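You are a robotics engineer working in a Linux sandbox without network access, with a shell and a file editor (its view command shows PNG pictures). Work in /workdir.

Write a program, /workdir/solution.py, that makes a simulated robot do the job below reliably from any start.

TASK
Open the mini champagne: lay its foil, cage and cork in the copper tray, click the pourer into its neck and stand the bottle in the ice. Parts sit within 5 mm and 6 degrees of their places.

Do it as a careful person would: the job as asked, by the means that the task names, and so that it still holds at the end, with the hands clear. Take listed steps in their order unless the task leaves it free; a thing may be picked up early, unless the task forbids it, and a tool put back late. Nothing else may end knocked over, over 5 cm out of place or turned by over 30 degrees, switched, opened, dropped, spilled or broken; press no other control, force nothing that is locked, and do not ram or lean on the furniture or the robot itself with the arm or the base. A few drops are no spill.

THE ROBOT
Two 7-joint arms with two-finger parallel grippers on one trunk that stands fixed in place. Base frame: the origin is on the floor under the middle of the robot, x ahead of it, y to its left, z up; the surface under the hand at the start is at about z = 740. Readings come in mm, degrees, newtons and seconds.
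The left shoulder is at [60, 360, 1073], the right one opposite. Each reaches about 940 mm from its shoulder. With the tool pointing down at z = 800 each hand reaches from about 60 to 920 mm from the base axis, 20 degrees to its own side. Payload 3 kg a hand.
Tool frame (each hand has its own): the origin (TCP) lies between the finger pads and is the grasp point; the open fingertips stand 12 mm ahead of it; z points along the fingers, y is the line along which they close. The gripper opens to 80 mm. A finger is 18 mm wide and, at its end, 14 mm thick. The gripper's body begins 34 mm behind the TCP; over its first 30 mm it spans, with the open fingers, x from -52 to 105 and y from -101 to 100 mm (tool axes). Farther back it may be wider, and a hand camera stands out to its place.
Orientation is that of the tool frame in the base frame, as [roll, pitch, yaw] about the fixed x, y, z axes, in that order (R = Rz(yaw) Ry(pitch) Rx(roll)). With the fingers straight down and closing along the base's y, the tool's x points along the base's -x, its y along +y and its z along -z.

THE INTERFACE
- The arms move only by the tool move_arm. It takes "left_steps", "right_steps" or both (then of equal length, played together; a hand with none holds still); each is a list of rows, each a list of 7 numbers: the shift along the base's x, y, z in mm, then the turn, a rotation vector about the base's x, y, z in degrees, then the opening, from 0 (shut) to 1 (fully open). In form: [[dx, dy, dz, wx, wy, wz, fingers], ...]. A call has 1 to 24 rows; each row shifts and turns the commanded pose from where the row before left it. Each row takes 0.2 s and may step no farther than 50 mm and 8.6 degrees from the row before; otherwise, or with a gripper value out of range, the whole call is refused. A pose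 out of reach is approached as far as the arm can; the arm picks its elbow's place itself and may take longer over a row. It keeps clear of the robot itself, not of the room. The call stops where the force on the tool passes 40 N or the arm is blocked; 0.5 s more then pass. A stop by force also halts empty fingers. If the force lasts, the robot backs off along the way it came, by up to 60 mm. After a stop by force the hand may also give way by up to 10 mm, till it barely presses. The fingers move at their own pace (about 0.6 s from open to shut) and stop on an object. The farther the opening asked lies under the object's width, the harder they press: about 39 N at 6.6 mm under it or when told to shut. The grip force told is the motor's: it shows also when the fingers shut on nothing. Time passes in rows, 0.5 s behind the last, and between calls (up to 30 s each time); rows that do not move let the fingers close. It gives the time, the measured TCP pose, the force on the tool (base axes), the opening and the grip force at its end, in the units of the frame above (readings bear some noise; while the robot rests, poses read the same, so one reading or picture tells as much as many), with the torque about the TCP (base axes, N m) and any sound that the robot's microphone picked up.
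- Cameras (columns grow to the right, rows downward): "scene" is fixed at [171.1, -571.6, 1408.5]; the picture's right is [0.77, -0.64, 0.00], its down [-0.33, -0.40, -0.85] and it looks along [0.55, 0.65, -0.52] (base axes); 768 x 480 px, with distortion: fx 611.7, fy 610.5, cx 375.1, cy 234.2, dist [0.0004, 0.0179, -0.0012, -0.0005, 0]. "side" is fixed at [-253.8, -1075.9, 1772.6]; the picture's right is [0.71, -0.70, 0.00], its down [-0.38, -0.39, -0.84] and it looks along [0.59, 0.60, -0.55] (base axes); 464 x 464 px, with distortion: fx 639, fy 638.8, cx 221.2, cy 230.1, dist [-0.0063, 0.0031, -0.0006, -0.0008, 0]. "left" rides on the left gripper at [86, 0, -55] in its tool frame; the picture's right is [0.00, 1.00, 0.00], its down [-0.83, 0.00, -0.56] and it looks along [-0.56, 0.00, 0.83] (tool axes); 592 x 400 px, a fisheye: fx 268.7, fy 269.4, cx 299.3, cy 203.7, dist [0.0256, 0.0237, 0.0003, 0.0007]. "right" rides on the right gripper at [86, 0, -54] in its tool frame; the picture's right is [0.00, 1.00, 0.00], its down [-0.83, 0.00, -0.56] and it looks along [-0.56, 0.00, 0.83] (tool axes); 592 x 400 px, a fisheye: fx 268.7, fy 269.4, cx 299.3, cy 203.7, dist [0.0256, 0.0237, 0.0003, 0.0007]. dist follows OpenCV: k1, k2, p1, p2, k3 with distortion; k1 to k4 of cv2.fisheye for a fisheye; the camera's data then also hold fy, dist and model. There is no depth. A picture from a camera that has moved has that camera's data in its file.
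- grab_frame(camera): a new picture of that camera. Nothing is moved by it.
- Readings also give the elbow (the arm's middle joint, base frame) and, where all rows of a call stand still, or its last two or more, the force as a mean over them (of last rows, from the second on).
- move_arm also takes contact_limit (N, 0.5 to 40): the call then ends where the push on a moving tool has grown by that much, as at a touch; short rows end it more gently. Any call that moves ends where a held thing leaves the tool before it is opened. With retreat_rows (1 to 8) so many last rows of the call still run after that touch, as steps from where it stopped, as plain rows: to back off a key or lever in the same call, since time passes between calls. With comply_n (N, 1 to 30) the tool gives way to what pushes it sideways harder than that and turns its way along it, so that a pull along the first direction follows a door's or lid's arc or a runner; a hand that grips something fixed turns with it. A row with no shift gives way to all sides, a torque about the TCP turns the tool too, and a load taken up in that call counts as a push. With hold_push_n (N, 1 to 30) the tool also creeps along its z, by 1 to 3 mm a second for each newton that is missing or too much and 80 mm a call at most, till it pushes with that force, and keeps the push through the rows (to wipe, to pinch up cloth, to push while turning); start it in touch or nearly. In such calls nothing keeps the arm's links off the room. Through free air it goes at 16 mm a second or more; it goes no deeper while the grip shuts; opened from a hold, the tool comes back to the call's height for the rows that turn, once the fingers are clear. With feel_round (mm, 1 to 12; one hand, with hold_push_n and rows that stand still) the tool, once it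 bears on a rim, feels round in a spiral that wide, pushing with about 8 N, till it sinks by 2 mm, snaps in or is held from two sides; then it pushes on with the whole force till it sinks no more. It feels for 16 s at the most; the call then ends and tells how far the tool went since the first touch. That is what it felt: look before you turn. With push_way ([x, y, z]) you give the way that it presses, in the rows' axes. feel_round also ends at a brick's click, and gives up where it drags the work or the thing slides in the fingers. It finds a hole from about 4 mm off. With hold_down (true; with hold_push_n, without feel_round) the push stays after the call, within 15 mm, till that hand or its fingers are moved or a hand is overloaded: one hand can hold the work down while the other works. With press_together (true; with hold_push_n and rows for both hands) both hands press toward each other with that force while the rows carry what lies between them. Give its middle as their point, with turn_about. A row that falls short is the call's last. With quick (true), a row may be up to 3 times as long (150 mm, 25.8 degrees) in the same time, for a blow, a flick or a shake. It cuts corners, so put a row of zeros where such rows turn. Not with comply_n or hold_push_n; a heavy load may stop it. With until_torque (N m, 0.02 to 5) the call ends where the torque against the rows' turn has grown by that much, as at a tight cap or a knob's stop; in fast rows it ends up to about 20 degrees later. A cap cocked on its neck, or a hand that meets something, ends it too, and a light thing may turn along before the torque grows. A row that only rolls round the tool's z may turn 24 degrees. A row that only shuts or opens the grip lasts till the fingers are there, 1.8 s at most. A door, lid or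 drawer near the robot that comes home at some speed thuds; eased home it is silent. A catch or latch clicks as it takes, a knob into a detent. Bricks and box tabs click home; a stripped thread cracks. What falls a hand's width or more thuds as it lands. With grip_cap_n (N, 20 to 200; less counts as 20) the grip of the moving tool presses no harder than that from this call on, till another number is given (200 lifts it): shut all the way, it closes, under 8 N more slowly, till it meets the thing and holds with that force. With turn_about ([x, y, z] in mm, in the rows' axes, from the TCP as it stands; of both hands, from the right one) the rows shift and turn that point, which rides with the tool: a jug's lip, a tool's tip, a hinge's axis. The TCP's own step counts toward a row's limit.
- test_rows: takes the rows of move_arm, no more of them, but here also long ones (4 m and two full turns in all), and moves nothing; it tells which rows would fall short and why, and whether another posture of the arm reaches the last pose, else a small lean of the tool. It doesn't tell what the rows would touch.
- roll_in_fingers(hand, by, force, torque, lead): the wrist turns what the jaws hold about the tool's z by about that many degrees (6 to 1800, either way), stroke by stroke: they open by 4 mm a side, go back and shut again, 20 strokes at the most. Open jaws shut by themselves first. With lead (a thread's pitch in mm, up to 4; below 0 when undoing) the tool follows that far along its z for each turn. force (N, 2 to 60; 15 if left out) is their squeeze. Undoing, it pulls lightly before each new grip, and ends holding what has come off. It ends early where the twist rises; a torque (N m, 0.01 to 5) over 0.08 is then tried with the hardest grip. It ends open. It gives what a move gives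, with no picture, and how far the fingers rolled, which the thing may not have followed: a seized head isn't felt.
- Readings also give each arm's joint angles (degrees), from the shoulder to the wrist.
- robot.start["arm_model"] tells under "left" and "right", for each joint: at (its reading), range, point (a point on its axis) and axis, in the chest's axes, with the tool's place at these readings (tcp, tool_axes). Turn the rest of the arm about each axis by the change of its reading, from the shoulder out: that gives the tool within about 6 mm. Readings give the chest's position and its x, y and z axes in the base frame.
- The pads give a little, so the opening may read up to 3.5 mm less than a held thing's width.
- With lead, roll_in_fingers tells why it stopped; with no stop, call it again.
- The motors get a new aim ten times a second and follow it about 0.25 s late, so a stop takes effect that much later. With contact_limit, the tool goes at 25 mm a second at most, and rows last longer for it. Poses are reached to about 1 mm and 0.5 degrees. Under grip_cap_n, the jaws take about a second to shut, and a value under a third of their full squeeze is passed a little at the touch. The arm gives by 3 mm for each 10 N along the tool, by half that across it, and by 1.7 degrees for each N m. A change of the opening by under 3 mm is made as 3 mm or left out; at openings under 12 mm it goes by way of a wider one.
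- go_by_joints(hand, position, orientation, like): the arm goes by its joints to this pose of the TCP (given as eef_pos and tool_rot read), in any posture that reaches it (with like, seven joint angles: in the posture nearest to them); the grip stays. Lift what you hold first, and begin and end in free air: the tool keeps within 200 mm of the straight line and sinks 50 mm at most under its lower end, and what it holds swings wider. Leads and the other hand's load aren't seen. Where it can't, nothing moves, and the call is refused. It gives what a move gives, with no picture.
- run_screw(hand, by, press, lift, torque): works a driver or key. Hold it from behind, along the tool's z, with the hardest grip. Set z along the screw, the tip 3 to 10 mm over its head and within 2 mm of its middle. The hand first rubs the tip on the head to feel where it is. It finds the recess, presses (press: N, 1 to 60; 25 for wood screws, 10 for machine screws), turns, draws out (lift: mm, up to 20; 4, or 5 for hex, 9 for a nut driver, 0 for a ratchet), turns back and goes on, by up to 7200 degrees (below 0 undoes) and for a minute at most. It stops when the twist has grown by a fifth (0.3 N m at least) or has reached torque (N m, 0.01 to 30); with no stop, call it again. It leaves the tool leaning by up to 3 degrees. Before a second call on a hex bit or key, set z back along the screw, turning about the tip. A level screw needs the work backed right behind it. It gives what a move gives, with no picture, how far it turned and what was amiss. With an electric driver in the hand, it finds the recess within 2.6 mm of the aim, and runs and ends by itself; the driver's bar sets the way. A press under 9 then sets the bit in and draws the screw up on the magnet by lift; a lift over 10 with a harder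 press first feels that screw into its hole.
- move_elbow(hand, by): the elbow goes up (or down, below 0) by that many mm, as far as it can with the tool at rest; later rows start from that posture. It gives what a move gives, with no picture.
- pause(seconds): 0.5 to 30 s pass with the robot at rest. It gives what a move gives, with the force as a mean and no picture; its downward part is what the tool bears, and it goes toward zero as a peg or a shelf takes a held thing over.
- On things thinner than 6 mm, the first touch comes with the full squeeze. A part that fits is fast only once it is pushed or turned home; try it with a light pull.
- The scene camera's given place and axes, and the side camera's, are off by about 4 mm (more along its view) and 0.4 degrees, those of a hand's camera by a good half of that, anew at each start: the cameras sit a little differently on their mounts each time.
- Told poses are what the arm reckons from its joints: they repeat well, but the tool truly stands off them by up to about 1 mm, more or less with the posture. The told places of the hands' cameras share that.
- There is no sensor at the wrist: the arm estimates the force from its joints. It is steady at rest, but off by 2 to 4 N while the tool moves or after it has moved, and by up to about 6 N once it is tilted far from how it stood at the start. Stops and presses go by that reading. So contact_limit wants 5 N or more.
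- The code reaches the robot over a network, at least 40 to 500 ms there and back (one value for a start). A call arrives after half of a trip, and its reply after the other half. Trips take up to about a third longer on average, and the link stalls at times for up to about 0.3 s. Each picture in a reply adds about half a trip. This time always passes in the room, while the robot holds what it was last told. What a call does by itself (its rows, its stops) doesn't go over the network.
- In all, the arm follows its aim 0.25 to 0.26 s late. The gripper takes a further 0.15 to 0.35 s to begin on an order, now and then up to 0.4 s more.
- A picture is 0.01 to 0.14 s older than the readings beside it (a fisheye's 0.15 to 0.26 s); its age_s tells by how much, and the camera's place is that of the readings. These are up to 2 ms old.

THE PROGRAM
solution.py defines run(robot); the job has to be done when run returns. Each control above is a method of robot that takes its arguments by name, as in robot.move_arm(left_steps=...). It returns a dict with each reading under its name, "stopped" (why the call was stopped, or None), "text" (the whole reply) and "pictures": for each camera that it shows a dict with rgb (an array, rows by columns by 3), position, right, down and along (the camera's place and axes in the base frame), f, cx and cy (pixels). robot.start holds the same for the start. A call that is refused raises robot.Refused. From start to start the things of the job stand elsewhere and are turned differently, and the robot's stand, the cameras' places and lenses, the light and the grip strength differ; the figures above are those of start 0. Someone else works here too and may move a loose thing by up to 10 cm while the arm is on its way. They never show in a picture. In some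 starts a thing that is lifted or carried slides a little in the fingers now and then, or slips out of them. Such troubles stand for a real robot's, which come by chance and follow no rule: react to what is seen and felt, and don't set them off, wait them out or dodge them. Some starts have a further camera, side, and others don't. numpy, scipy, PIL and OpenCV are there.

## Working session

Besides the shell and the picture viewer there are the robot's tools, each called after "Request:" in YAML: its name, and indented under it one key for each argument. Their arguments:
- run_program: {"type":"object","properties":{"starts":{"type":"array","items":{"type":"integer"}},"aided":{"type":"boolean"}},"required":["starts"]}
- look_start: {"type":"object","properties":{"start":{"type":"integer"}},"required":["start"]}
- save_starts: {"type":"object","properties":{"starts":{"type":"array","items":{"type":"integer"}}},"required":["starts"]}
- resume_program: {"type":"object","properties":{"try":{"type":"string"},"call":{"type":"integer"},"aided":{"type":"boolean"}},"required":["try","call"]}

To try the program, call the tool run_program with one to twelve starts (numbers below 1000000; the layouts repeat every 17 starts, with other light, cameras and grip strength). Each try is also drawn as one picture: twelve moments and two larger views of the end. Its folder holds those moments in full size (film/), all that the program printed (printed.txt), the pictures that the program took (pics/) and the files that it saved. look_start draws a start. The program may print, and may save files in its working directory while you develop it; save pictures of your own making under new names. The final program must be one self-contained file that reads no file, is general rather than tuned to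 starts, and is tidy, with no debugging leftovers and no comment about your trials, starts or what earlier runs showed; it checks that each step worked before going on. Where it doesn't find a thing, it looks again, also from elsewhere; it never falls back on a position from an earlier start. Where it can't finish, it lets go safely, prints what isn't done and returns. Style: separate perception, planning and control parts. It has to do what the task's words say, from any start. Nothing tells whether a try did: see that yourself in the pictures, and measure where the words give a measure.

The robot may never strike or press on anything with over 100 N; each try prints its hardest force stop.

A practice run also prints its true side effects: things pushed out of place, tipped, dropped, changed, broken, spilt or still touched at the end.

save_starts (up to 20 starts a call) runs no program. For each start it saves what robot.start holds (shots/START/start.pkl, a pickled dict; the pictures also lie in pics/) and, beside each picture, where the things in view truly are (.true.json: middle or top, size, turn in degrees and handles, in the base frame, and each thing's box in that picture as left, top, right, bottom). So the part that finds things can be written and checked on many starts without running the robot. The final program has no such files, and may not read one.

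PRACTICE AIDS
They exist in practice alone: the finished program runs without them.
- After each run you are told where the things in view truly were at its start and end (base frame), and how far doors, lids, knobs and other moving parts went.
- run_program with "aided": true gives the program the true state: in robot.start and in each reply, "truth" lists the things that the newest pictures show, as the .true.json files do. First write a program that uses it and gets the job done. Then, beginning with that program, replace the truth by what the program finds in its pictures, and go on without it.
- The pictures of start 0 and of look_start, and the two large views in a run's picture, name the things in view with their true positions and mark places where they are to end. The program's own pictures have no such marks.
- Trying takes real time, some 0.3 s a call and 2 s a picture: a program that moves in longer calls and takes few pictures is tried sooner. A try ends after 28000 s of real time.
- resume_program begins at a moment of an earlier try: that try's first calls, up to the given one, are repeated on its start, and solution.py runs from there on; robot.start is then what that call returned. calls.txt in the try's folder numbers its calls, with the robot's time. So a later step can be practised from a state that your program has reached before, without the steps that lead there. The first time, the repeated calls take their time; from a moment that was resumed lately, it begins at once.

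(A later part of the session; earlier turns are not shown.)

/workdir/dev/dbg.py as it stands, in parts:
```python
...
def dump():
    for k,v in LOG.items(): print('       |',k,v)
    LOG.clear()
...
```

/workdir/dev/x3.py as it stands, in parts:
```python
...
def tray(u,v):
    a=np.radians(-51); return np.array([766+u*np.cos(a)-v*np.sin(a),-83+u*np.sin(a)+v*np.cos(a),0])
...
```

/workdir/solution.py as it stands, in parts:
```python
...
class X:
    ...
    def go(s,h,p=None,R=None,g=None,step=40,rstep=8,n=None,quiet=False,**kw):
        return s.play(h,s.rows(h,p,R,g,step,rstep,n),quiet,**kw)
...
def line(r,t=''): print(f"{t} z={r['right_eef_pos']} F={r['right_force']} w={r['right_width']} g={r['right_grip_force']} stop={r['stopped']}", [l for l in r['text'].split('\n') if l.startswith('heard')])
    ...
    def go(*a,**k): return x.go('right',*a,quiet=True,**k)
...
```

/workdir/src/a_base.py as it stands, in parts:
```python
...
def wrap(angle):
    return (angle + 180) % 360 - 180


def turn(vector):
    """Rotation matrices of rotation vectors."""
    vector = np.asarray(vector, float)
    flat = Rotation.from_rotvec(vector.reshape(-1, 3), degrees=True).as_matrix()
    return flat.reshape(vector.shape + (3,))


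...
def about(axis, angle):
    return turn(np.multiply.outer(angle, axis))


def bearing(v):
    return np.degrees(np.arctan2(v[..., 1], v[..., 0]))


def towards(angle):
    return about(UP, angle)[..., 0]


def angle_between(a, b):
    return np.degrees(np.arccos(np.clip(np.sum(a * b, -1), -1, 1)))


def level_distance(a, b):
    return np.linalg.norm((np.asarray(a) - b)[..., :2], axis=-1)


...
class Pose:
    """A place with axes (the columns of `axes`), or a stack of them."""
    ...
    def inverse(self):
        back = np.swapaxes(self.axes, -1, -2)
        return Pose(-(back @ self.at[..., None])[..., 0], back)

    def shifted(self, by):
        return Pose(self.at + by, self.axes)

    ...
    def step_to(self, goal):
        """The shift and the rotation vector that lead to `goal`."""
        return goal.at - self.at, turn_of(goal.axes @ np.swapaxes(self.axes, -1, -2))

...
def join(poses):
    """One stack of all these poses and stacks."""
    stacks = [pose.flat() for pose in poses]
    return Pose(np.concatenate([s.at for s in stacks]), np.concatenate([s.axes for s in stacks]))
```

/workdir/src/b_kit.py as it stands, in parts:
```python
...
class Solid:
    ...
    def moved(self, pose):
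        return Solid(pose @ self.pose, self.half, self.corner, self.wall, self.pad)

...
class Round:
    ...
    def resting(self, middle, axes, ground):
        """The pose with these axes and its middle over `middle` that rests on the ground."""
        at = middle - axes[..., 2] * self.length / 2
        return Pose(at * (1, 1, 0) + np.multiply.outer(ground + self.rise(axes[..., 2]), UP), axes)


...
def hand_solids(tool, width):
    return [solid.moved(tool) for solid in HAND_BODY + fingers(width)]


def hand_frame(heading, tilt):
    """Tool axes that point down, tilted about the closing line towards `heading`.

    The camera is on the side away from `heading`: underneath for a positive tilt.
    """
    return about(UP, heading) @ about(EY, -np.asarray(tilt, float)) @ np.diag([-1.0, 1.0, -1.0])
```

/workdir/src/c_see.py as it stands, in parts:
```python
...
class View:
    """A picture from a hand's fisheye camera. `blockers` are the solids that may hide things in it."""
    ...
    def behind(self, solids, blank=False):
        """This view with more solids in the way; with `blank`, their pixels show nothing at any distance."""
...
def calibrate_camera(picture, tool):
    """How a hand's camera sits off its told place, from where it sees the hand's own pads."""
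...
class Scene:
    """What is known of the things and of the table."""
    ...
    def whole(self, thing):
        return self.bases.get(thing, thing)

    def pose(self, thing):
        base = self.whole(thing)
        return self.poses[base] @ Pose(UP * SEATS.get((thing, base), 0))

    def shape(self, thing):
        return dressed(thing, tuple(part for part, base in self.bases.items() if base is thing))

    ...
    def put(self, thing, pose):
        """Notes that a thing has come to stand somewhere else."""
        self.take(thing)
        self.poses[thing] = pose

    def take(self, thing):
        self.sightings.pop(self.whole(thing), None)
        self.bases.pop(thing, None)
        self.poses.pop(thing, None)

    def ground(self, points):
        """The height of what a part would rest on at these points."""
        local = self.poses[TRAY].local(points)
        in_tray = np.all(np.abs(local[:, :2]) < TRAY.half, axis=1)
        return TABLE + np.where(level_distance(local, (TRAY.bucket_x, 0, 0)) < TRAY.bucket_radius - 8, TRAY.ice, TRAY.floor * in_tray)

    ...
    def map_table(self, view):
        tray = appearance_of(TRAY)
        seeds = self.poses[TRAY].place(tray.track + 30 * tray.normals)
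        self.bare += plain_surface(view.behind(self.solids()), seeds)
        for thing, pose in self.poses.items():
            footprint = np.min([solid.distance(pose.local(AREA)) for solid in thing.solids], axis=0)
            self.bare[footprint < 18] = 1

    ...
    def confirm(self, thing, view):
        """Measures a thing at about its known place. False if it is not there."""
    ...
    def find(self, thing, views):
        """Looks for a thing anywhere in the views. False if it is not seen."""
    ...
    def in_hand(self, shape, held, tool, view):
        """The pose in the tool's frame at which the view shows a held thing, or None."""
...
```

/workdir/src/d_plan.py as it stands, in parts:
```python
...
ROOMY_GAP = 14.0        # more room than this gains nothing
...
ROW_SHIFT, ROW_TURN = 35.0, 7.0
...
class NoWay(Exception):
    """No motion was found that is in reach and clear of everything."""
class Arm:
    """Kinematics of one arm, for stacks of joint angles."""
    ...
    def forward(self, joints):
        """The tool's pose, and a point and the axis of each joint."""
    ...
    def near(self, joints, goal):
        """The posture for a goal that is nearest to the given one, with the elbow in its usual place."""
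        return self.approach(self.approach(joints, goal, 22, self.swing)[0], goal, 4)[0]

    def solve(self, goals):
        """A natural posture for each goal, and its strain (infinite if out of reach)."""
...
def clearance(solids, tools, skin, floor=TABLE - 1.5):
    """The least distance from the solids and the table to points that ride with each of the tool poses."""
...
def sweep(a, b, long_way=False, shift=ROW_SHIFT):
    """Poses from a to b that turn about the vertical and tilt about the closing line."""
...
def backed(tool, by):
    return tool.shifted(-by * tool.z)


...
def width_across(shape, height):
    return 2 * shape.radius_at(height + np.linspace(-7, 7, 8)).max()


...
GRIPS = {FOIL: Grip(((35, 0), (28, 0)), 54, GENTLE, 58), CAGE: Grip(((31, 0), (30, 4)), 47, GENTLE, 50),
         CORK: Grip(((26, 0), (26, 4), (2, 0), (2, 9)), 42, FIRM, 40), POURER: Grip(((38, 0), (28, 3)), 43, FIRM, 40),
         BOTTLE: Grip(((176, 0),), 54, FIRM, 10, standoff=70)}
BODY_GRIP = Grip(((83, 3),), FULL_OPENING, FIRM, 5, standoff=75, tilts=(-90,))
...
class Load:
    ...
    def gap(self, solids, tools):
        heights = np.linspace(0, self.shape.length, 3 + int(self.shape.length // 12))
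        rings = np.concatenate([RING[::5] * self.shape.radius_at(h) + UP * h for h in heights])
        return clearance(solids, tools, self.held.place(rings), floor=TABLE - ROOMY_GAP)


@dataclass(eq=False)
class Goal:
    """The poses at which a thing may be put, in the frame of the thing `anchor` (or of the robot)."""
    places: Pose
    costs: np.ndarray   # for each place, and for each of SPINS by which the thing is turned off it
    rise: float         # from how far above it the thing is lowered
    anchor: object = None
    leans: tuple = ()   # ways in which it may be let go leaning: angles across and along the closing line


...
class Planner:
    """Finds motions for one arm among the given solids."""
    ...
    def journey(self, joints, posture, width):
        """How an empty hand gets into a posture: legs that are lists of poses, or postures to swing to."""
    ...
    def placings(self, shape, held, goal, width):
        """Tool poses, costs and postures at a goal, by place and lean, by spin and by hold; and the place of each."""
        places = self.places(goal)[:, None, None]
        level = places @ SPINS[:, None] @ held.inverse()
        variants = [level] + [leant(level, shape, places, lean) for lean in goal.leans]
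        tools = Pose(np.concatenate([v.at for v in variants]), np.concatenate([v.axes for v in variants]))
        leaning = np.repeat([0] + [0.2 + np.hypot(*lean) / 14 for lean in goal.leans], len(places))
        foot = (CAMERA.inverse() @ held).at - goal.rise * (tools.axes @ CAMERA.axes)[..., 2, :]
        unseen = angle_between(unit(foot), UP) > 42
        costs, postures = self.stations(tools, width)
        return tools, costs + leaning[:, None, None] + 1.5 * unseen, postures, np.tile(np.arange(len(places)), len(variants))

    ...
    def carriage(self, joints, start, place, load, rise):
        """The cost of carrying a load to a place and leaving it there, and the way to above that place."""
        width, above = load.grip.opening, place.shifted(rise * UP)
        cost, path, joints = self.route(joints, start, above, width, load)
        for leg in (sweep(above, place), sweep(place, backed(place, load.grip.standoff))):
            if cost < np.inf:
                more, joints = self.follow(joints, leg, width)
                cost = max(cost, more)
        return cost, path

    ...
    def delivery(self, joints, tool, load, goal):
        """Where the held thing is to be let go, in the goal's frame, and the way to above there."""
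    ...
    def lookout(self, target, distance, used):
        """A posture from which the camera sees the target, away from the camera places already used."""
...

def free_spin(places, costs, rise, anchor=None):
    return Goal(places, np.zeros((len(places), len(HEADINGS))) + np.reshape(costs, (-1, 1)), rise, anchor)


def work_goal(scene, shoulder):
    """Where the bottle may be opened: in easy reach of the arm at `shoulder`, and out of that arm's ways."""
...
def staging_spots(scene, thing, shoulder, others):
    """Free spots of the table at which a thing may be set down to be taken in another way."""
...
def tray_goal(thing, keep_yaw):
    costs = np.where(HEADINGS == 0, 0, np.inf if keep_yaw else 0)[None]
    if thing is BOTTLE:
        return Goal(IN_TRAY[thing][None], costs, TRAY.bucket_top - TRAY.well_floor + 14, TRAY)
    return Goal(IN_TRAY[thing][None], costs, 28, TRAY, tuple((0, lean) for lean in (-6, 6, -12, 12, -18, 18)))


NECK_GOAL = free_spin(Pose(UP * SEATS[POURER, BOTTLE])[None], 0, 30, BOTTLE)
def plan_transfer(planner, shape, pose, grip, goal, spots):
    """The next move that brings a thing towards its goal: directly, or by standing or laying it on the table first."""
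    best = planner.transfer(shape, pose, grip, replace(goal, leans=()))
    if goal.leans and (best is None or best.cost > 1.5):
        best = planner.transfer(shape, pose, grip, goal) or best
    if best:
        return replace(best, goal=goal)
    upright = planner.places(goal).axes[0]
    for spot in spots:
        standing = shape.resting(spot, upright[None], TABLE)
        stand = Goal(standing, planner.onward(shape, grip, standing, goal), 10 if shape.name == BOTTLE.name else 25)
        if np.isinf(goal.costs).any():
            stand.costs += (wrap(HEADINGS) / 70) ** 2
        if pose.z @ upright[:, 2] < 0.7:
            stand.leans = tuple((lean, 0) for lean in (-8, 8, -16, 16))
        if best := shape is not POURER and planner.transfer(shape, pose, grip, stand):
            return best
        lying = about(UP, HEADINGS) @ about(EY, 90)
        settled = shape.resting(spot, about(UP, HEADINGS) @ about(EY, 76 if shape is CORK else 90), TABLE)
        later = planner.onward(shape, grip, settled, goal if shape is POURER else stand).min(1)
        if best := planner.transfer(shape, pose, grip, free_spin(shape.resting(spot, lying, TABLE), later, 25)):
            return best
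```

```bash
cd /workdir; echo ------; cat dev/x9.py; echo ------; cat dev/xlib.py; echo -----; cat dev/p2.py; cat mont.py; ls runs
```

```text
------
def torpy(R): return [float(v) for v in Rot.from_matrix(R).as_euler('xyz',degrees=True)]
def line(r,t=''): print(f"{t} z={r['right_eef_pos']} F={r['right_force']} w={r['right_width']} g={r['right_grip_force']} stop={r['stopped']}", [l for l in r['text'].split('\n') if l.startswith('heard')])
def run(robot):
    x=X(robot)
    def go(*a,**k): return x.go('right',*a,quiet=True,**k)
    def by(*a,**k): return x.by('right',*a,quiet=True,**k)
    def tr(n):
        r=x.pic('right')
        for t in r['truth']:
            if n in t['name']: print('   T',t)
    b=np.array([604,144,0.]); pr=np.array([585,-40,0.])
    RL=frame(-60,90,True); z=RL[:,2]
    x.r=robot.go_by_joints(hand='left',position=[float(v) for v in b+[0,0,1020]-120*z],orientation=torpy(RL),like=[-15,20,25,124,105,68,12])
    x.go('left',b+[0,0,825]-90*z,RL,quiet=True); x.go('left',b+[0,0,825],RL,step=15,quiet=True); x.by('left',(0,0,0),g=0,quiet=True)
    RR=frame(30,0)
    for zz,dy,fz in ((947,-250,36),(944,-310,29)):
        go(b+[0,0,1020],RR,g=.65); go(b+[0,0,zz],step=15); line(by((0,0,0),g=0,grip_cap_n=20),'grip')
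        line(by((0,0,24),n=8)); by((0,0,50),n=3)
        go([700+dy/3,dy-80,1020]); go([700+dy/3,dy-80,740+fz+12]); line(by((0,0,-14),n=10,contact_limit=5),'down'); by((0,0,0),g=.65); by((0,0,80),n=3); tr('o' if dy==-250 else 'cage')
        go([700+dy/3,dy-80,1020])
    psi=100
    RA=frame(psi,45); d=np.array([np.cos(np.radians(psi)),np.sin(np.radians(psi)),0])
    go(b+[0,0,1020],RA,g=.55); go(b+[0,0,939]+4*d,step=15); line(by((0,0,0),g=0,grip_cap_n=200),'cork'); tr('cork')
    line(by((0,0,24),n=8)); by((0,0,50),n=3); tr('cork')
    s=np.array([600,-190,0.])
    go(s+[0,0,1000]); go(s+[0,0,900],frame(psi,-45)); go(s+[0,0,769]); line(by((0,0,-14),n=10,contact_limit=5),'down'); tr('cork')
    by((0,0,0),g=.45); tr('cork'); by((0,0,60),n=4); tr('cork')
    go(s+[0,0,820],frame(psi,30)); r=x.pic('right'); c=[t for t in r['truth'] if 'cork' in t['name']][0]; print(c)
    c=np.array(c['centre']); go(c-14*d+[0,0,5],step=10); line(by((0,0,0),g=0),'shank'); tr('cork')
    by((0,0,60),n=3); go(s+[0,0,820],frame(psi,-60)); tr('cork'); go(s+[0,0,783]); line(by((0,0,-14),n=10,contact_limit=5),'down'); by((0,0,0),g=.45); by((0,0,60),n=4); tr('cork')
    go(s+[0,0,900],frame(0,0)); go(pr+[0,0,900],g=.6); go(pr+[0,0,781],step=15); line(by((0,0,0),g=0),'pourer'); by((0,0,60),n=4); go(pr+[0,0,1010]); go(b+[0,0,1010]); go(b+[0,0,975]); 
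    line(by((0,0,-20),n=10,contact_limit=8),'in'); line(by((0,0,-12),n=8),'push'); line(by((0,0,5),n=2)); by((0,0,0),g=.6); by((0,0,80),n=3); tr('pourer')
    x.by('left',(0,0,0),g=1,quiet=True); x.go('left',b+[0,0,825]-90*z,RL,quiet=True); x.go('left',b+[0,0,1020]-120*z,RL,quiet=True)
    go(b+[0,-50,1030],frame(50,60),g=.8); go(b+[0,0,916]-80*frame(50,60)[:,2]); tr('bottle'); go(b+[0,0,916],step=15); line(by((0,0,0),n=3),'neck'); line(by((0,0,0),g=0)); line(by((0,0,20),n=4)); line(by((0,0,0),n=3),'hang'); tr('bottle')
    ice=np.array([766-55*np.cos(np.radians(-51)),-83-55*np.sin(np.radians(-51)),0])
    by((0,0,92),n=4); go(ice+[0,0,1028],frame(30,60),step=25); tr('bottle'); go(ice+[0,0,960],step=10,contact_limit=6); line(x.r); line(by((0,0,-48),n=24,contact_limit=6),'ice'); by((0,0,0),g=.8); tr('')
    go(np.array(x.r['right_eef_pos'])-90*frame(30,60)[:,2]); tr(''); go([680,-60,1080],frame(0,0)); tr('')
------
import numpy as np, cv2, json, pickle
from scipy.spatial.transform import Rotation as Rot
def rpy(r): return Rot.from_euler('xyz', r, degrees=True).as_matrix()
def frame(az, tilt, flip=False):
    """tool z tilted `tilt` deg from straight down towards azimuth az; camera on the near/under side unless flip"""
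    R = Rot.from_euler('z', az, degrees=True).as_matrix() @ Rot.from_euler('y', -tilt, degrees=True).as_matrix() @ np.diag([-1., 1, -1])
    return R @ np.diag([-1., -1, 1]) if flip else R
def short(r, hands=('left','right')):
    s=f"t={r['time']:.1f} stop={r['stopped']}"
    for h in hands:
        s+=f"\n   {h[0]} p={r[h+'_eef_pos']} r={r[h+'_tool_rot']} F={r[h+'_force']} M={r[h+'_moment']} w={r[h+'_width']} g={r[h+'_grip_force']} q={r[h+'_joint angles']}"
    for k in r:
        if 'sound' in k: s+=f"\n   {k}: {r[k]}"
    return s
class X:
    def __init__(s, robot):
        s.rb=robot; s.r=robot.start
        s.g={h:min(1,s.r[h+'_width']/80) if s.r[h+'_grip_force']<3 else 0 for h in ('left','right')}
    def pose(s,h): return np.array(s.r[h+'_eef_pos'],float), rpy(s.r[h+'_tool_rot'])
    def rows(s,h,p=None,R=None,g=None,step=40,rstep=8,n=None):
        p0,R0=s.pose(h)
        d=np.zeros(3) if p is None else np.array(p,float)-p0
        w=np.zeros(3) if R is None else Rot.from_matrix(R@R0.T).as_rotvec(degrees=True)
        if g is not None: s.g[h]=g
        n=n or max(1,int(np.ceil(max(np.linalg.norm(d)/step,np.linalg.norm(w)/rstep))))
        return [[*map(float,d/n),*map(float,w/n),float(s.g[h])] for _ in range(n)]
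    def play(s,h,rows,quiet=False,**kw):
        for i in range(0,len(rows),24):
            s.r=s.rb.move_arm(**{h+'_steps':rows[i:i+24]},**kw)
            if not quiet or s.r['stopped']: print(short(s.r,(h,)))
            if s.r['stopped']: break
        return s.r
    def go(s,h,p=None,R=None,g=None,step=40,rstep=8,n=None,quiet=False,**kw):
        return s.play(h,s.rows(h,p,R,g,step,rstep,n),quiet,**kw)
    def by(s,h,d,n=1,w=(0,0,0),g=None,**kw):
        if g is not None: s.g[h]=g
        return s.play(h,[[*(float(x)/n for x in d),*(float(x)/n for x in w),float(s.g[h])]]*n,**kw)
    def pic(s,c):
        r=s.rb.grab_frame(camera=c); return r
    def truth(s,r=None):
        for t in (r or s.r).get('truth',[]): print('    T',t)
-----
from lib import *
# pad calibration, then bottle + pourer fits against the truth
SEALED=Round('sealed',[(h,r,p) for h,r,p in zip(BOTTLE.heights,BOTTLE.radii,BOTTLE.paints) if h<170]+[(170,13.2,'gold')]+[(h+170,r,p) for h,r,p in zip(FOIL.heights,FOIL.radii,FOIL.paints)])
RACK=Round('rack',[(0,22,'cork'),(21,22,'cork')]+[(h+3,r,p) for h,r,p in zip(POURER.heights,POURER.radii,POURER.paints)][2:])
A={'mini champagne bottle':RoundAppearance(SEALED),'copper pourer':RoundAppearance(RACK)}
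E={k:[] for k in A}; M=[]; cal={}; ims=[]
for s in range(77):
    st=start(s); T=truth_of(s); V=[]
    for h in ('left','right'):
        tool=tool_of(st,h); t=time.time(); fix=calibrate_camera(st['pictures'][h],tool); cal[s,h]=fix; M.append(np.r_[fix.at,turn_of(fix.axes)])
        V.append(View(st['pictures'][h],fix,hand_solids(tool,80)))
    t1=time.time()-t
    for k,a in A.items():
        t=time.time(); seeds=Pose(lattice(np.arange(250,950,12),np.arange(-450,400,12),[740]))
        p,m=a.search(seeds,V,12); t2=time.time()-t; q,f=a.fit(p,V,(5,5,.7,.1,.1,.01)); c=np.array(T[k]['centre'])
        E[k].append(np.r_[(p.at-c)[:2],(q.at-c)[:2],q.at[2]-740,m,f])
        if s in (0,55,7): ims+= [draw(v,[outl(a,q,v)]) for v in V]
print(t1,t2,time.time()-t); M=np.array(M); print(M.mean(0),M.std(0))
for k,e in E.items():
    e=np.array(e); print(k,'\n mean',e.mean(0),'\n sd',e.std(0),'\n min',e.min(0),'\n max',e.max(0))
pickle.dump({k:(v.at,v.axes) for k,v in cal.items()},open('cal.pkl','wb'))
mont(ims,'../view/a.png',4)
import sys
from PIL import Image, ImageDraw
def mont(files, out, cols=3, scale=1.0, labels=None):
    ims=[Image.open(f).convert('RGB') if isinstance(f,str) else f for f in files]
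    ims=[i.resize((int(i.width*scale),int(i.height*scale)), Image.LANCZOS) for i in ims]
    w=max(i.width for i in ims); h=max(i.height for i in ims)
    rows=(len(ims)+cols-1)//cols
    M=Image.new('RGB',(w*cols,h*rows))
    for k,i in enumerate(ims):
        M.paste(i,((k%cols)*w,(k//cols)*h))
        lab = labels[k] if labels else (files[k][-30:] if isinstance(files[k],str) else str(k))
        ImageDraw.Draw(M).text(((k%cols)*w+3,(k//cols)*h+3),lab,fill=(255,0,255))
    M.save(out)
if __name__=='__main__':
    mont(sys.argv[4:], sys.argv[1], int(sys.argv[2]), float(sys.argv[3]))
002_start5
003_start6
004_start5
005_start5
006_start2
007_start2
008_start2
009_start2
010_start1
011_start1
012_start7
013_start14
014_start3
015_start2
```

View /workdir/start0/pics/000_scene.png

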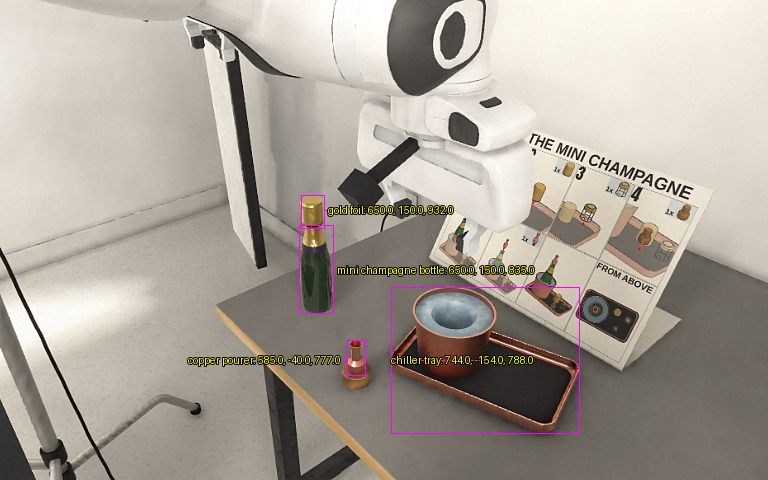

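```bash
cd /workdir && cat > src/e_control.py <<'EOF'

# ======================================================================================
# Control
# ======================================================================================

MOST_ROWS = 24
STILL = np.zeros(6)
TOUCH = 7.0     # the force that tells of a touch, safely above the noise of a moving arm


class Setback(Exception):
    """A step has not had its effect, but may be tried again."""


def roll_pitch_yaw(axes):
    yaw = bearing(axes[:, 0])
    rest = about(UP, -yaw) @ axes
    return np.degrees([np.arctan2(-rest[1, 2], rest[1, 1]), np.arctan2(-rest[2, 0], rest[0, 0])]).tolist() + [float(yaw)]


class Rig:
    """The link to the robot, with its latest readings and the sounds that it has picked up."""

    def __init__(self, robot):
        self.robot, self.reading, self.sounds = robot, robot.start, ''

    def call(self, control, **arguments):
        """Runs a control and returns why it was stopped, if it was."""
        try:
            self.reading = getattr(self.robot, control)(**arguments)
        except self.robot.Refused as refusal:
            raise Setback(f'{control} was refused: {refusal}') from refusal
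        self.sounds += ' '.join(line for line in self.reading['text'].splitlines() if line.startswith('heard'))
        return self.reading['stopped']

    def picture(self, camera):
        self.call('pause', seconds=0.5)     # pictures are older than the poses told with them
        return self.robot.grab_frame(camera=camera)['pictures'][camera]


class Hand:
    """Drives one arm with its gripper and camera."""

    def __init__(self, rig, side):
        self.rig, self.side = rig, side
        self.arm = Arm(rig.robot.start, side)
        self.opening = self.width   # as asked of the fingers
        self.load = None
        self.mount_error = Pose()

    def read(self, name):
        return np.array(self.rig.reading[f'{self.side}_{name}'], float)

    @property
    def tool(self):
        return Pose(self.read('eef_pos'), Rotation.from_euler('xyz', self.read('tool_rot'), degrees=True).as_matrix())

    @property
    def joints(self):
        return self.read('joint angles')

    @property
    def width(self):
        return float(self.read('width'))

    @property
    def holding(self):
        return self.opening == 0 and self.width > 8

    def solids(self):
        return self.arm.solids(self.joints, self.width)

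    def calibrate(self):
        self.open(FULL_OPENING)
        picture = self.rig.picture(self.side)
        self.mount_error = calibrate_camera(picture, self.tool)

    def look(self):
        picture = self.rig.picture(self.side)
        return View(picture, self.mount_error, hand_solids(self.tool, self.width))

    def play(self, steps, **options):
        rows = [[*map(float, step), min(self.opening / FULL_OPENING, 1.0)] for step in steps]
        return self.rig.call('move_arm', **{f'{self.side}_steps': rows}, **options)

    def open(self, width):
        if abs(width - self.opening) > 1:
            self.opening, self.load = width, None
            self.play([STILL])

    def close(self, squeeze):
        self.opening = 0
        self.play([STILL], grip_cap_n=squeeze)

    def follow(self, path, **options):
        """Runs along a path, and returns why it was stopped, if it was."""
        while path:
            path = sweep(self.tool, path[0]) + path[1:]
            poses, path = join([self.tool] + path[:MOST_ROWS]), path[MOST_ROWS:]
            if len(poses) > 1 and (stopped := self.play(np.hstack(poses[:-1].step_to(poses[1:])), **options)):
                return stopped
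            if not self.tool.near(poses[-1], 12, 4):
                return 'the pose is out of reach'

    def move(self, path):
        if stopped := self.follow(path):
            raise Setback(f'the {self.side} arm was stopped: {stopped}')

    def move_to(self, goal, step=ROW_SHIFT):
        self.move(sweep(self.tool, goal, shift=step))

    def settle(self, goal):
        """Moves to a pose in free air as closely as the arm can."""
        for _ in range(3):
            if not self.tool.near(goal, 0.35, 0.3):
                self.move_to(goal, 15)

    def feel_to(self, goal, step=5.0, force=TOUCH):
        """Moves slowly towards a pose, and tells whether a touch ended the move."""
        return bool(self.follow(sweep(self.tool, goal, shift=step), contact_limit=force))

    def swing(self, posture):
        tool = self.arm.forward(posture)[0]
        if stopped := self.rig.call('go_by_joints', hand=self.side, position=tool.at.tolist(),
                                    orientation=roll_pitch_yaw(tool.axes), like=posture.tolist()):
            raise Setback(f'the {self.side} arm was stopped: {stopped}')

    def back_off(self, distance):
        self.move_to(backed(self.tool, distance), 12)

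    def lift(self, height):
        """Pulls straight up, slowly at first, since the load may have to come off its seat."""
        start = self.tool
        loose = start.shifted(UP * min(height, 24))
        self.move(sweep(start, loose, shift=3) + sweep(loose, start.shifted(UP * height), shift=12))

    def set_down(self, release):
        """Lowers the load till it stands, and tells how high above the expected pose that was."""
        touched = self.tool.at[2] > release.at[2] + 4 and self.feel_to(release.shifted(3 * UP), 4)
        if not touched:
            self.feel_to(release.shifted(-1.2 * UP), 1, 5)
        return self.tool.at[2] - release.at[2]

    def press_home(self):
        """Pushes down, harder each time, and tells whether a click was heard."""
        start, self.rig.sounds = self.tool, ''
        for force in (14, 21, 26, 30):
            self.play([STILL] * 10, hold_push_n=force, push_way=[0, 0, -1])
            if 'snap' in self.rig.sounds:
                break
        self.move_to(Pose(start.at - 2.5 * UP, start.axes), 3)
        return 'snap' in self.rig.sounds
EOF
cat > src/f_job.py <<'EOF'

# ======================================================================================
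# The job
# ======================================================================================

MOST_MOVES = 9      # for one thing, with all regrips and second tries
SURVEY_POINTS = np.array([(x, y, TABLE) for x, y in ((650, 0), (400, -50), (650, -300), (650, 220), (850, -100), (400, -330), (400, 200))])
PARKED = Pose((540, -390, 1080), hand_frame(35, 0))


class Job:
    """The left hand holds the bottle; the right hand fetches and places everything."""

    def __init__(self, robot):
        self.rig, self.scene = Rig(robot), Scene()
        self.left, self.right = Hand(self.rig, 'left'), Hand(self.rig, 'right')

    def steps(self):
        return [('find the bottle, the pourer and the tray', self.survey),
                ('take hold of the bottle', self.hold_bottle),
                ('lay the foil in the tray', lambda: self.lay(FOIL)),
                ('lay the cage in the tray', lambda: self.lay(CAGE)),
                ('lay the cork in the tray', lambda: self.lay(CORK)),
                ('click the pourer into the neck', self.fit_pourer),
                ('stand the bottle in the ice', self.chill_bottle),
                ('move the hands clear', self.park)]

    # Getting about

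    def other(self, hand):
        return self.right if hand is self.left else self.left

    def planner(self, hand, *without):
        return Planner(hand.arm, self.scene.solids(*without) + self.other(hand).solids(), self.scene.poses)

    def travel(self, hand, posture):
        for leg in self.planner(hand).journey(hand.joints, posture, hand.opening):
            if isinstance(leg, list):
                hand.move(leg)
            else:
                hand.swing(leg)

    def park(self):
        self.travel(self.right, self.right.arm.solve(PARKED[None])[0][0])

    # Looking

    def look(self, hand):
        return hand.look().behind(self.other(hand).solids())

    def spot(self, thing, view):
        """Whether the view shows the thing, at its known place or anywhere else."""
        return (thing in self.scene.poses and self.scene.confirm(thing, view)) or self.scene.find(thing, [view])

    def search(self, thing):
        """Looks for a thing from one place after another, first round where it was last seen."""
        nearby = [(self.scene.poses[thing].at, 330)] * 3 if thing in self.scene.poses else []
        eyes = []
        for target, distance in nearby + [(point, 450) for point in SURVEY_POINTS]:
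            try:
                self.travel(self.right, self.planner(self.right).lookout(target, distance, eyes))
            except NoWay:
                continue
            view = self.look(self.right)
            eyes.append(view.eye)
            found = self.spot(thing, view)
            if TRAY in self.scene.poses:
                self.scene.map_table(view)
            if found:
                return
        raise NoWay(f'the {thing.name} is nowhere to be seen')

    def locate(self, hand, thing):
        if not self.spot(thing, self.look(hand)):
            self.search(thing)

    def survey(self):
        for hand in (self.left, self.right):
            hand.calibrate()
        views = [self.look(self.left), self.look(self.right)]
        self.park()
        views.append(self.look(self.right))
        for thing in (TRAY, LEAFLET, STAND, BOTTLE):
            if not self.scene.find(thing, views):
                self.search(thing)
        for view in views:
            self.scene.map_table(view)

    # Picking and placing

    def approach(self, hand, thing, plan):
        """Brings the hand before a thing, and returns the transfer that `plan` makes for where it is seen from there."""
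        for _ in range(4):
            transfer, expected = plan(), self.scene.pose(thing)
            if transfer is None:
                raise NoWay(f'there is no way to take the {thing.name}')
            hand.open(transfer.load.grip.opening)
            self.travel(hand, transfer.posture)
            self.locate(hand, self.scene.whole(thing))
            pick = self.scene.pose(thing) @ transfer.load.held.inverse()
            if self.scene.pose(thing).near(expected, 4, 6) and hand.tool.near(backed(pick, transfer.load.grip.standoff), 25, 10):
                return replace(transfer, pick=pick)
        raise Setback(f'the {thing.name} is not where it was seen before')

    def pick_up(self, hand, thing, transfer):
        load, grip = transfer.load, transfer.load.grip
        hand.settle(backed(transfer.pick, grip.standoff))
        if not hand.feel_to(transfer.pick):
            hand.close(grip.squeeze)
        if not hand.holding or not -5.5 < hand.width - width_across(load.shape, load.held.inverse().at[2]) < 3.5:
            hand.open(grip.opening)
            hand.move_to(backed(transfer.pick, grip.standoff), 12)
            raise Setback(f'the fingers did not get round the {thing.name}')
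        hand.load = load
        self.scene.take(thing)
        hand.lift(grip.lift)

    def check_load(self, hand, goal):
        """Looks at how the load sits in the fingers, and at what it is to be put on."""
        view = self.look(hand)
        if not hand.holding:
            raise Setback(f'the {hand.load.shape.name} has slipped out of the fingers')
        hand.load.held = self.scene.in_hand(hand.load.shape, hand.load.held, hand.tool, view) or hand.load.held
        if goal.anchor and not self.spot(goal.anchor, view.behind(hand.load.solids(hand.tool))):
            raise Setback(f'the {goal.anchor.name} is out of sight')

    def carry(self, hand, goal):
        """Brings the load to just above its goal, and returns the tool's pose for letting it go."""
        for _ in range(4):
            place, path = self.planner(hand).delivery(hand.joints, hand.tool, hand.load, goal)
            hand.move(path)
            release = hand.tool.shifted(-goal.rise * UP)
            for height in goal.stops:
                hand.settle(release.shifted(UP * (hand.tool.at[2] - release.at[2])))
                if hand.feel_to(release.shifted(height * UP), 10):
                    break
                self.check_load(hand, goal)
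                planned, release = release, self.scene.poses.get(goal.anchor, Pose()) @ place @ hand.load.held.inverse()
                if not release.near(planned, 5, 4):
                    break
            else:
                hand.settle(release.shifted(height * UP))
                return release
        raise Setback(f'the {hand.load.shape.name} does not come to rest above its place')

    def let_go(self, hand, thing):
        load = hand.load
        self.scene.put(thing, self.scene.settled(load.shape, hand.tool @ load.held))
        hand.open(load.grip.opening)
        hand.back_off(load.grip.standoff)

    def move_towards(self, thing, goal):
        """Picks a thing up for a goal. Returns the pose for letting go above that goal, or None after a regrip stop."""
        def plan():
            planner = self.planner(self.right, thing)
            spots = staging_spots(self.scene, thing, self.right.arm.shoulder, planner.solids)
            return plan_transfer(planner, self.scene.shape(thing), self.scene.pose(thing), GRIPS[thing], goal, spots)

        transfer = self.approach(self.right, thing, plan)
        self.pick_up(self.right, thing, transfer)
        release = self.carry(self.right, transfer.goal)
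        if transfer.goal is goal:
            return release
        self.right.set_down(release)
        self.let_go(self.right, thing)
        self.locate(self.right, thing)

    # The steps

    def hold_bottle(self):
        def plan():
            goal = work_goal(self.scene, self.right.arm.shoulder)
            return self.planner(self.left, BOTTLE).transfer(self.scene.shape(BOTTLE), self.scene.pose(BOTTLE), BODY_GRIP, goal)

        transfer = self.approach(self.left, BOTTLE, plan)
        self.pick_up(self.left, BOTTLE, transfer)
        self.left.set_down(self.carry(self.left, transfer.goal))
        self.scene.put(BOTTLE, self.scene.settled(BOTTLE, self.left.tool @ self.left.load.held))

    def lay(self, thing):
        for move in range(MOST_MOVES):
            release = self.move_towards(thing, tray_goal(thing, thing in (CAGE, BOTTLE) and move < 2))
            if release is not None:
                self.right.set_down(release)
                self.let_go(self.right, thing)
                self.locate(self.right, thing)
                if self.scene.misplacement(thing) < 3:
                    return
        raise NoWay(f'the {thing.name} does not stay at its place')

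    def fit_pourer(self):
        for _ in range(MOST_MOVES):
            release = self.move_towards(POURER, NECK_GOAL)
            if release is not None:
                self.right.set_down(release.shifted(2 * UP))
                clicked = self.right.press_home()
                self.let_go(self.right, POURER)
                self.scene.seat(POURER, BOTTLE)
                if clicked:
                    return
        raise NoWay('the pourer does not click in')

    def chill_bottle(self):
        self.let_go(self.left, BOTTLE)
        self.lay(BOTTLE)


def run(robot):
    job = Job(robot)
    steps = job.steps()
    for index, (_, step) in enumerate(steps):
        try:
            step()
        except (NoWay, Setback) as trouble:
            print(f'Stopped: {trouble}. Not done: {"; ".join(name for name, _ in steps[index:])}.')
            return
    print('The job is done.')
EOF
python - <<'EOF'
import re
p='/workdir/src/d_plan.py'; s=open(p).read()
s=s.replace('''        return clearance(solids, tools, self.held.place(rings), floor=TABLE - ROOMY_GAP)
''','''        return clearance(solids, tools, self.held.place(rings), floor=TABLE - ROOMY_GAP)

    def solids(self, tool):
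        return [solid.moved(tool @ self.held) for solid in self.shape.solids]
''')
s=s.replace('''    rise: float         # from how far above it the thing is lowered
    anchor: object = None
    leans: tuple = ()   # ways in which it may be let go leaning: angles across and along the closing line
''','''    stops: tuple        # the heights above it at which the hand waits and looks on its way down
    anchor: object = None
    leans: tuple = ()   # ways in which it may be let go leaning: angles across and along the closing line

    @property
    def rise(self):
        return self.stops[0]
''')
s=s.replace("def free_spin(places, costs, rise, anchor=None):","def free_spin(places, costs, rise, anchor=None):").replace("np.reshape(costs, (-1, 1)), rise, anchor)","np.reshape(costs, (-1, 1)), (rise,), anchor)")
s=s.replace("costs, TRAY.bucket_top - TRAY.well_floor + 14, TRAY)","costs, (TRAY.bucket_top - TRAY.well_floor + 14,), TRAY)")
s=s.replace("costs, 28, TRAY, tuple(","costs, (TRAY.bucket_top + 10, 22), TRAY, tuple(")
s=s.replace("goal), 10 if shape.name == BOTTLE.name else 25)","goal), (10 if shape.name == BOTTLE.name else 25,))")
s=s.replace("for leg in (sweep(above, place), sweep(place, backed(place, load.grip.standoff))):","for leg in (sweep(above, place, shift=20), sweep(place, backed(place, load.grip.standoff), shift=20)):")
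s=s.replace("(CAMERA.inverse() @ held).at - goal.rise *","(CAMERA.inverse() @ held).at - goal.stops[-1] *")
open(p,'w').write(s)
p='/workdir/src/c_see.py'; s=open(p).read()
s=s.replace('''    def ground(self, points):''','''    def seat(self, part, base):
        self.take(part)
        self.bases[part] = base

    def settled(self, shape, pose):
        """The pose at which a thing comes to rest that is let go at this one."""
        middle, axes = shape.middle(pose), pose.axes
        if abs(pose.z[2]) > 0.9:
            axes = turn(np.degrees(np.cross(pose.z, UP * np.sign(pose.z[2])))) @ axes
            middle = pose.at + pose.z * shape.length * (pose.z[2] < 0)
        return shape.resting(middle, axes, self.ground(middle[None])[0])

    def misplacement(self, thing):
        """How far the farther end of a thing is from where it belongs in the tray."""
        ends = np.outer((0, thing.length), UP)
        return level_distance(self.pose(thing).place(ends), (self.pose(TRAY) @ IN_TRAY[thing]).place(ends)).max() + 50 * (
            self.pose(thing).z @ IN_TRAY[thing].z < 0.9)

    def ground(self, points):''')
s=s.replace('''        return TABLE + np.where(level_distance(local, (TRAY.bucket_x, 0, 0)) < TRAY.bucket_radius - 8, TRAY.ice, TRAY.floor * in_tray)''','''        off = level_distance(local, (TRAY.bucket_x, 0, 0))
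        return TABLE + np.select([off < TRAY.well_radius - 8, off < TRAY.bucket_radius - 8, in_tray], [TRAY.well_floor, TRAY.ice, TRAY.floor])''')
open(p,'w').write(s)
EOF
cat > dev/tail.py <<'EOF'


# ---- dev tail (not part of the final program)
import time as _t, pickle as _pk, traceback as _tb
np.set_printoptions(precision=1, suppress=True, linewidth=200)
_NAMES = {'chiller tray': 'tray', 'mini champagne bottle': 'bottle', 'gold foil': 'foil', 'wire cage': 'cage', 'small cork': 'cork', 'copper pourer': 'pourer', 'bottle leaflet': 'leaflet'}
_S = dict(n=0, pics=0, truth={}, job=None, t0=_t.process_time(), log=open('log.txt', 'w'), snaps=[])
def _log(*a):
    print(*a, file=_S['log'], flush=True)
def _desc(t):
    h = bearing(t.axes[:, 1]) - 90
    return f"{t.at} h{wrap(h):.0f} t{np.degrees(np.arctan2(t.z @ towards(h), -t.z[2])):.0f} l{np.degrees(np.arcsin(t.axes[2, 1])):.0f}"
def _truth(r):
    for t in r.get('truth') or []:
        _S['truth'][_NAMES.get(t['name'], t['name'])] = t
_call = Rig.call
def _c(self, control, **a):
    _S['n'] += 1
    try: r = _call(self, control, **a)
    except Setback as e: _log('  REFUSED', control, e); raise
    if control != 'pause':
        side = a.get('hand') or ('left' if 'left_steps' in a else 'right'); R = self.reading; h = getattr(_S['job'], side)
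        opts = {k: v for k, v in a.items() if k not in ('left_steps', 'right_steps', 'hand', 'position', 'orientation', 'like', 'push_way')}
        _log(f"  #{_S['n']} {R['time']:.0f}s {side[0]} {'J' if 'hand' in a else len(a[side + '_steps'])} {opts or ''} {_desc(h.tool)} F{h.read('force')} w{h.width} q{h.joints.round().astype(int)}",
             f"dq{np.abs(h.joints - a['like']).max():.0f}" if 'like' in a else '', r or '', *[l for l in R['text'].splitlines() if l.startswith('heard')])
    return r
Rig.call = _c
def _p(self, camera):
    self.call('pause', seconds=0.5); _S['n'] += 1; _S['pics'] += 1
    r = self.robot.grab_frame(camera=camera); _S['truth'] = {}; _truth(r); job = _S['job']; h = getattr(job, camera); sc = job.scene
    _log(f"  #{_S['n']} picture {_S['pics']} {camera}")
    def P(p): return (np.array(p.at), np.array(p.axes))
    _S['snaps'].append(dict(n=_S['n'], side=camera, reading={k: v for k, v in self.reading.items() if k != 'pictures'}, mount=P(h.mount_error), truth=dict(_S['truth']),
        poses={k.name: P(v) for k, v in sc.poses.items()}, bases={k.name: v.name for k, v in sc.bases.items()}, bare=sc.bare.astype(np.int8),
        load=h.load and (h.load.shape.name, P(h.load.held)), picture={k: v for k, v in r['pictures'][camera].items()}))
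    return r['pictures'][camera]
Rig.picture = _p
def _err(thing, pose):
    t = _S['truth'].get('pourer' if thing is STAND else thing.name)
    if not t or thing is LEAFLET: return ''
    mid = pose.at if thing in (TRAY, STAND) else pose.at + pose.z * {'bottle': 190}.get(thing.name, getattr(thing, 'length', 0)) / 2
    return f"ERR {mid - t['centre']} yaw {wrap(pose.yaw - t['yaw']):.1f} tilt {angle_between(pose.z, UP):.1f}/{t.get('tilt')}"
def _wrap(cls, name, show):
    f = getattr(cls, name)
    def g(self, *a, **k):
        t = _t.process_time()
        try: r = f(self, *a, **k)
        except (NoWay, Setback) as e: _log(f'    {name} raised {e!r} ({_t.process_time() - t:.1f}s)'); raise
        _log(f'    {name}', show(self, r, *a), f'({_t.process_time() - t:.1f}s)'); return r
    setattr(cls, name, g)
def _seen(s, r, thing, *a): return f"{thing.name} {r} " + (f"{s.poses[thing].at} y{s.poses[thing].yaw:.1f} z{s.poses[thing].z} {_err(thing, s.poses[thing])}" if r else '')
_wrap(Scene, 'confirm', _seen); _wrap(Scene, 'find', _seen)
_wrap(Scene, 'in_hand', lambda s, r, shape, held, tool, v: f"{shape.name} " + ('None' if r is None else f"{held.step_to(r)} {_err(shape, tool @ r)}"))
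_wrap(Scene, 'misplacement', lambda s, r, thing: f'{thing.name} {r:.1f}')
_wrap(Job, 'approach', lambda s, r, hand, thing, plan: f"{thing.name} cost {r.cost:.1f} pick {_desc(r.pick)} anchor {r.goal.anchor and r.goal.anchor.name}")
_wrap(Job, 'carry', lambda s, r, *a: _desc(r))
_wrap(Planner, 'journey', lambda s, r, *a: [len(l) if isinstance(l, list) else 'J' for l in r])
_wrap(Planner, 'delivery', lambda s, r, *a: len(r[1]))
_init = Job.__init__
def _i(self, robot): _S['job'] = self; _init(self, robot); _truth(robot.start)
Job.__init__ = _i
_run = run
def run(robot):
    try: _run(robot)
    except Exception: _log(_tb.format_exc()); print(_tb.format_exc()[-900:])
    _pk.dump(dict(snaps=_S['snaps'], start={k: v for k, v in robot.start.items() if k != 'pictures'}), open('snaps.pkl', 'wb'))
    print(f"calls {_S['n']} pictures {_S['pics']} cpu {_t.process_time() - _S['t0']:.0f}s time {_S['job'].rig.reading['time']:.0f}s")
EOF
cat > build.sh <<'EOF'
#!/bin/bash
# build.sh [dev]: concatenates src/*.py (and the dev tail) into solution.py
cd /workdir; cat src/*.py > solution.py; [ "$1" = dev ] && cat dev/tail.py >> solution.py; [ -n "$2" ] && cat "$2" >> solution.py
python -c "import ast;ast.parse(open('solution.py').read())" && wc -l solution.py
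EOF
chmod +x build.sh; ./build.sh dev; grep -n "or hand.load.held" src/f_job.py
sed -i 's/        hand.load.held = self.scene.in_hand(hand.load.shape, hand.load.held, hand.tool, view) or hand.load.held/        if (seen := self.scene.in_hand(hand.load.shape, hand.load.held, hand.tool, view)) is not None:\n            hand.load.held = seen/' src/f_job.py; ./build.sh dev
```

```text
1855 solution.py
123:        hand.load.held = self.scene.in_hand(hand.load.shape, hand.load.held, hand.tool, view) or hand.load.held
1856 solution.py
```

Request:
run_program:
  starts: [3]
  aided: true

```text
start 3: the program ran to its end; ended at 135 s after 73 calls; force stops 0; side effects: mini is still touched; mini foil is still touched; picture: runs/019_start3/film.png
truly, at the start (base frame, mm): chiller tray middle [751.0, -59.0, 788.0], turned -176.0 degrees; mini champagne bottle middle [621.0, 134.0, 835.0], turned -165.0 degrees; gold foil middle [621.0, 134.0, 932.0], turned -165.0 degrees; copper pourer middle [585.0, -40.0, 777.0], turned -90.0 degrees
truly, at the end (base frame, mm): chiller tray middle [751.0, -59.0, 788.0], turned -176.0 degrees; mini champagne bottle middle [578.0, 131.0, 835.0], turned -163.0 degrees; gold foil middle [716.0, -98.0, 791.0], turned 150.0 degrees; wire cage middle [579.0, 130.0, 933.0], turned -163.0 degrees; small cork middle [579.0, 130.0, 931.0], turned -163.0 degrees; copper pourer middle [585.0, -40.0, 777.0], turned -90.0 degrees; bottle leaflet middle [1028.0, -11.0, 873.0], turned -85.0 degrees
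Stopped: the foil does not come to rest above its place. Not done: lay the foil in the tray; lay the cage in the tray; lay the cork in the tray; click the pourer into the neck; stand the bottle in the ice; move the hands clear.
calls 73 pictures 15 cpu 13s time 134s
```

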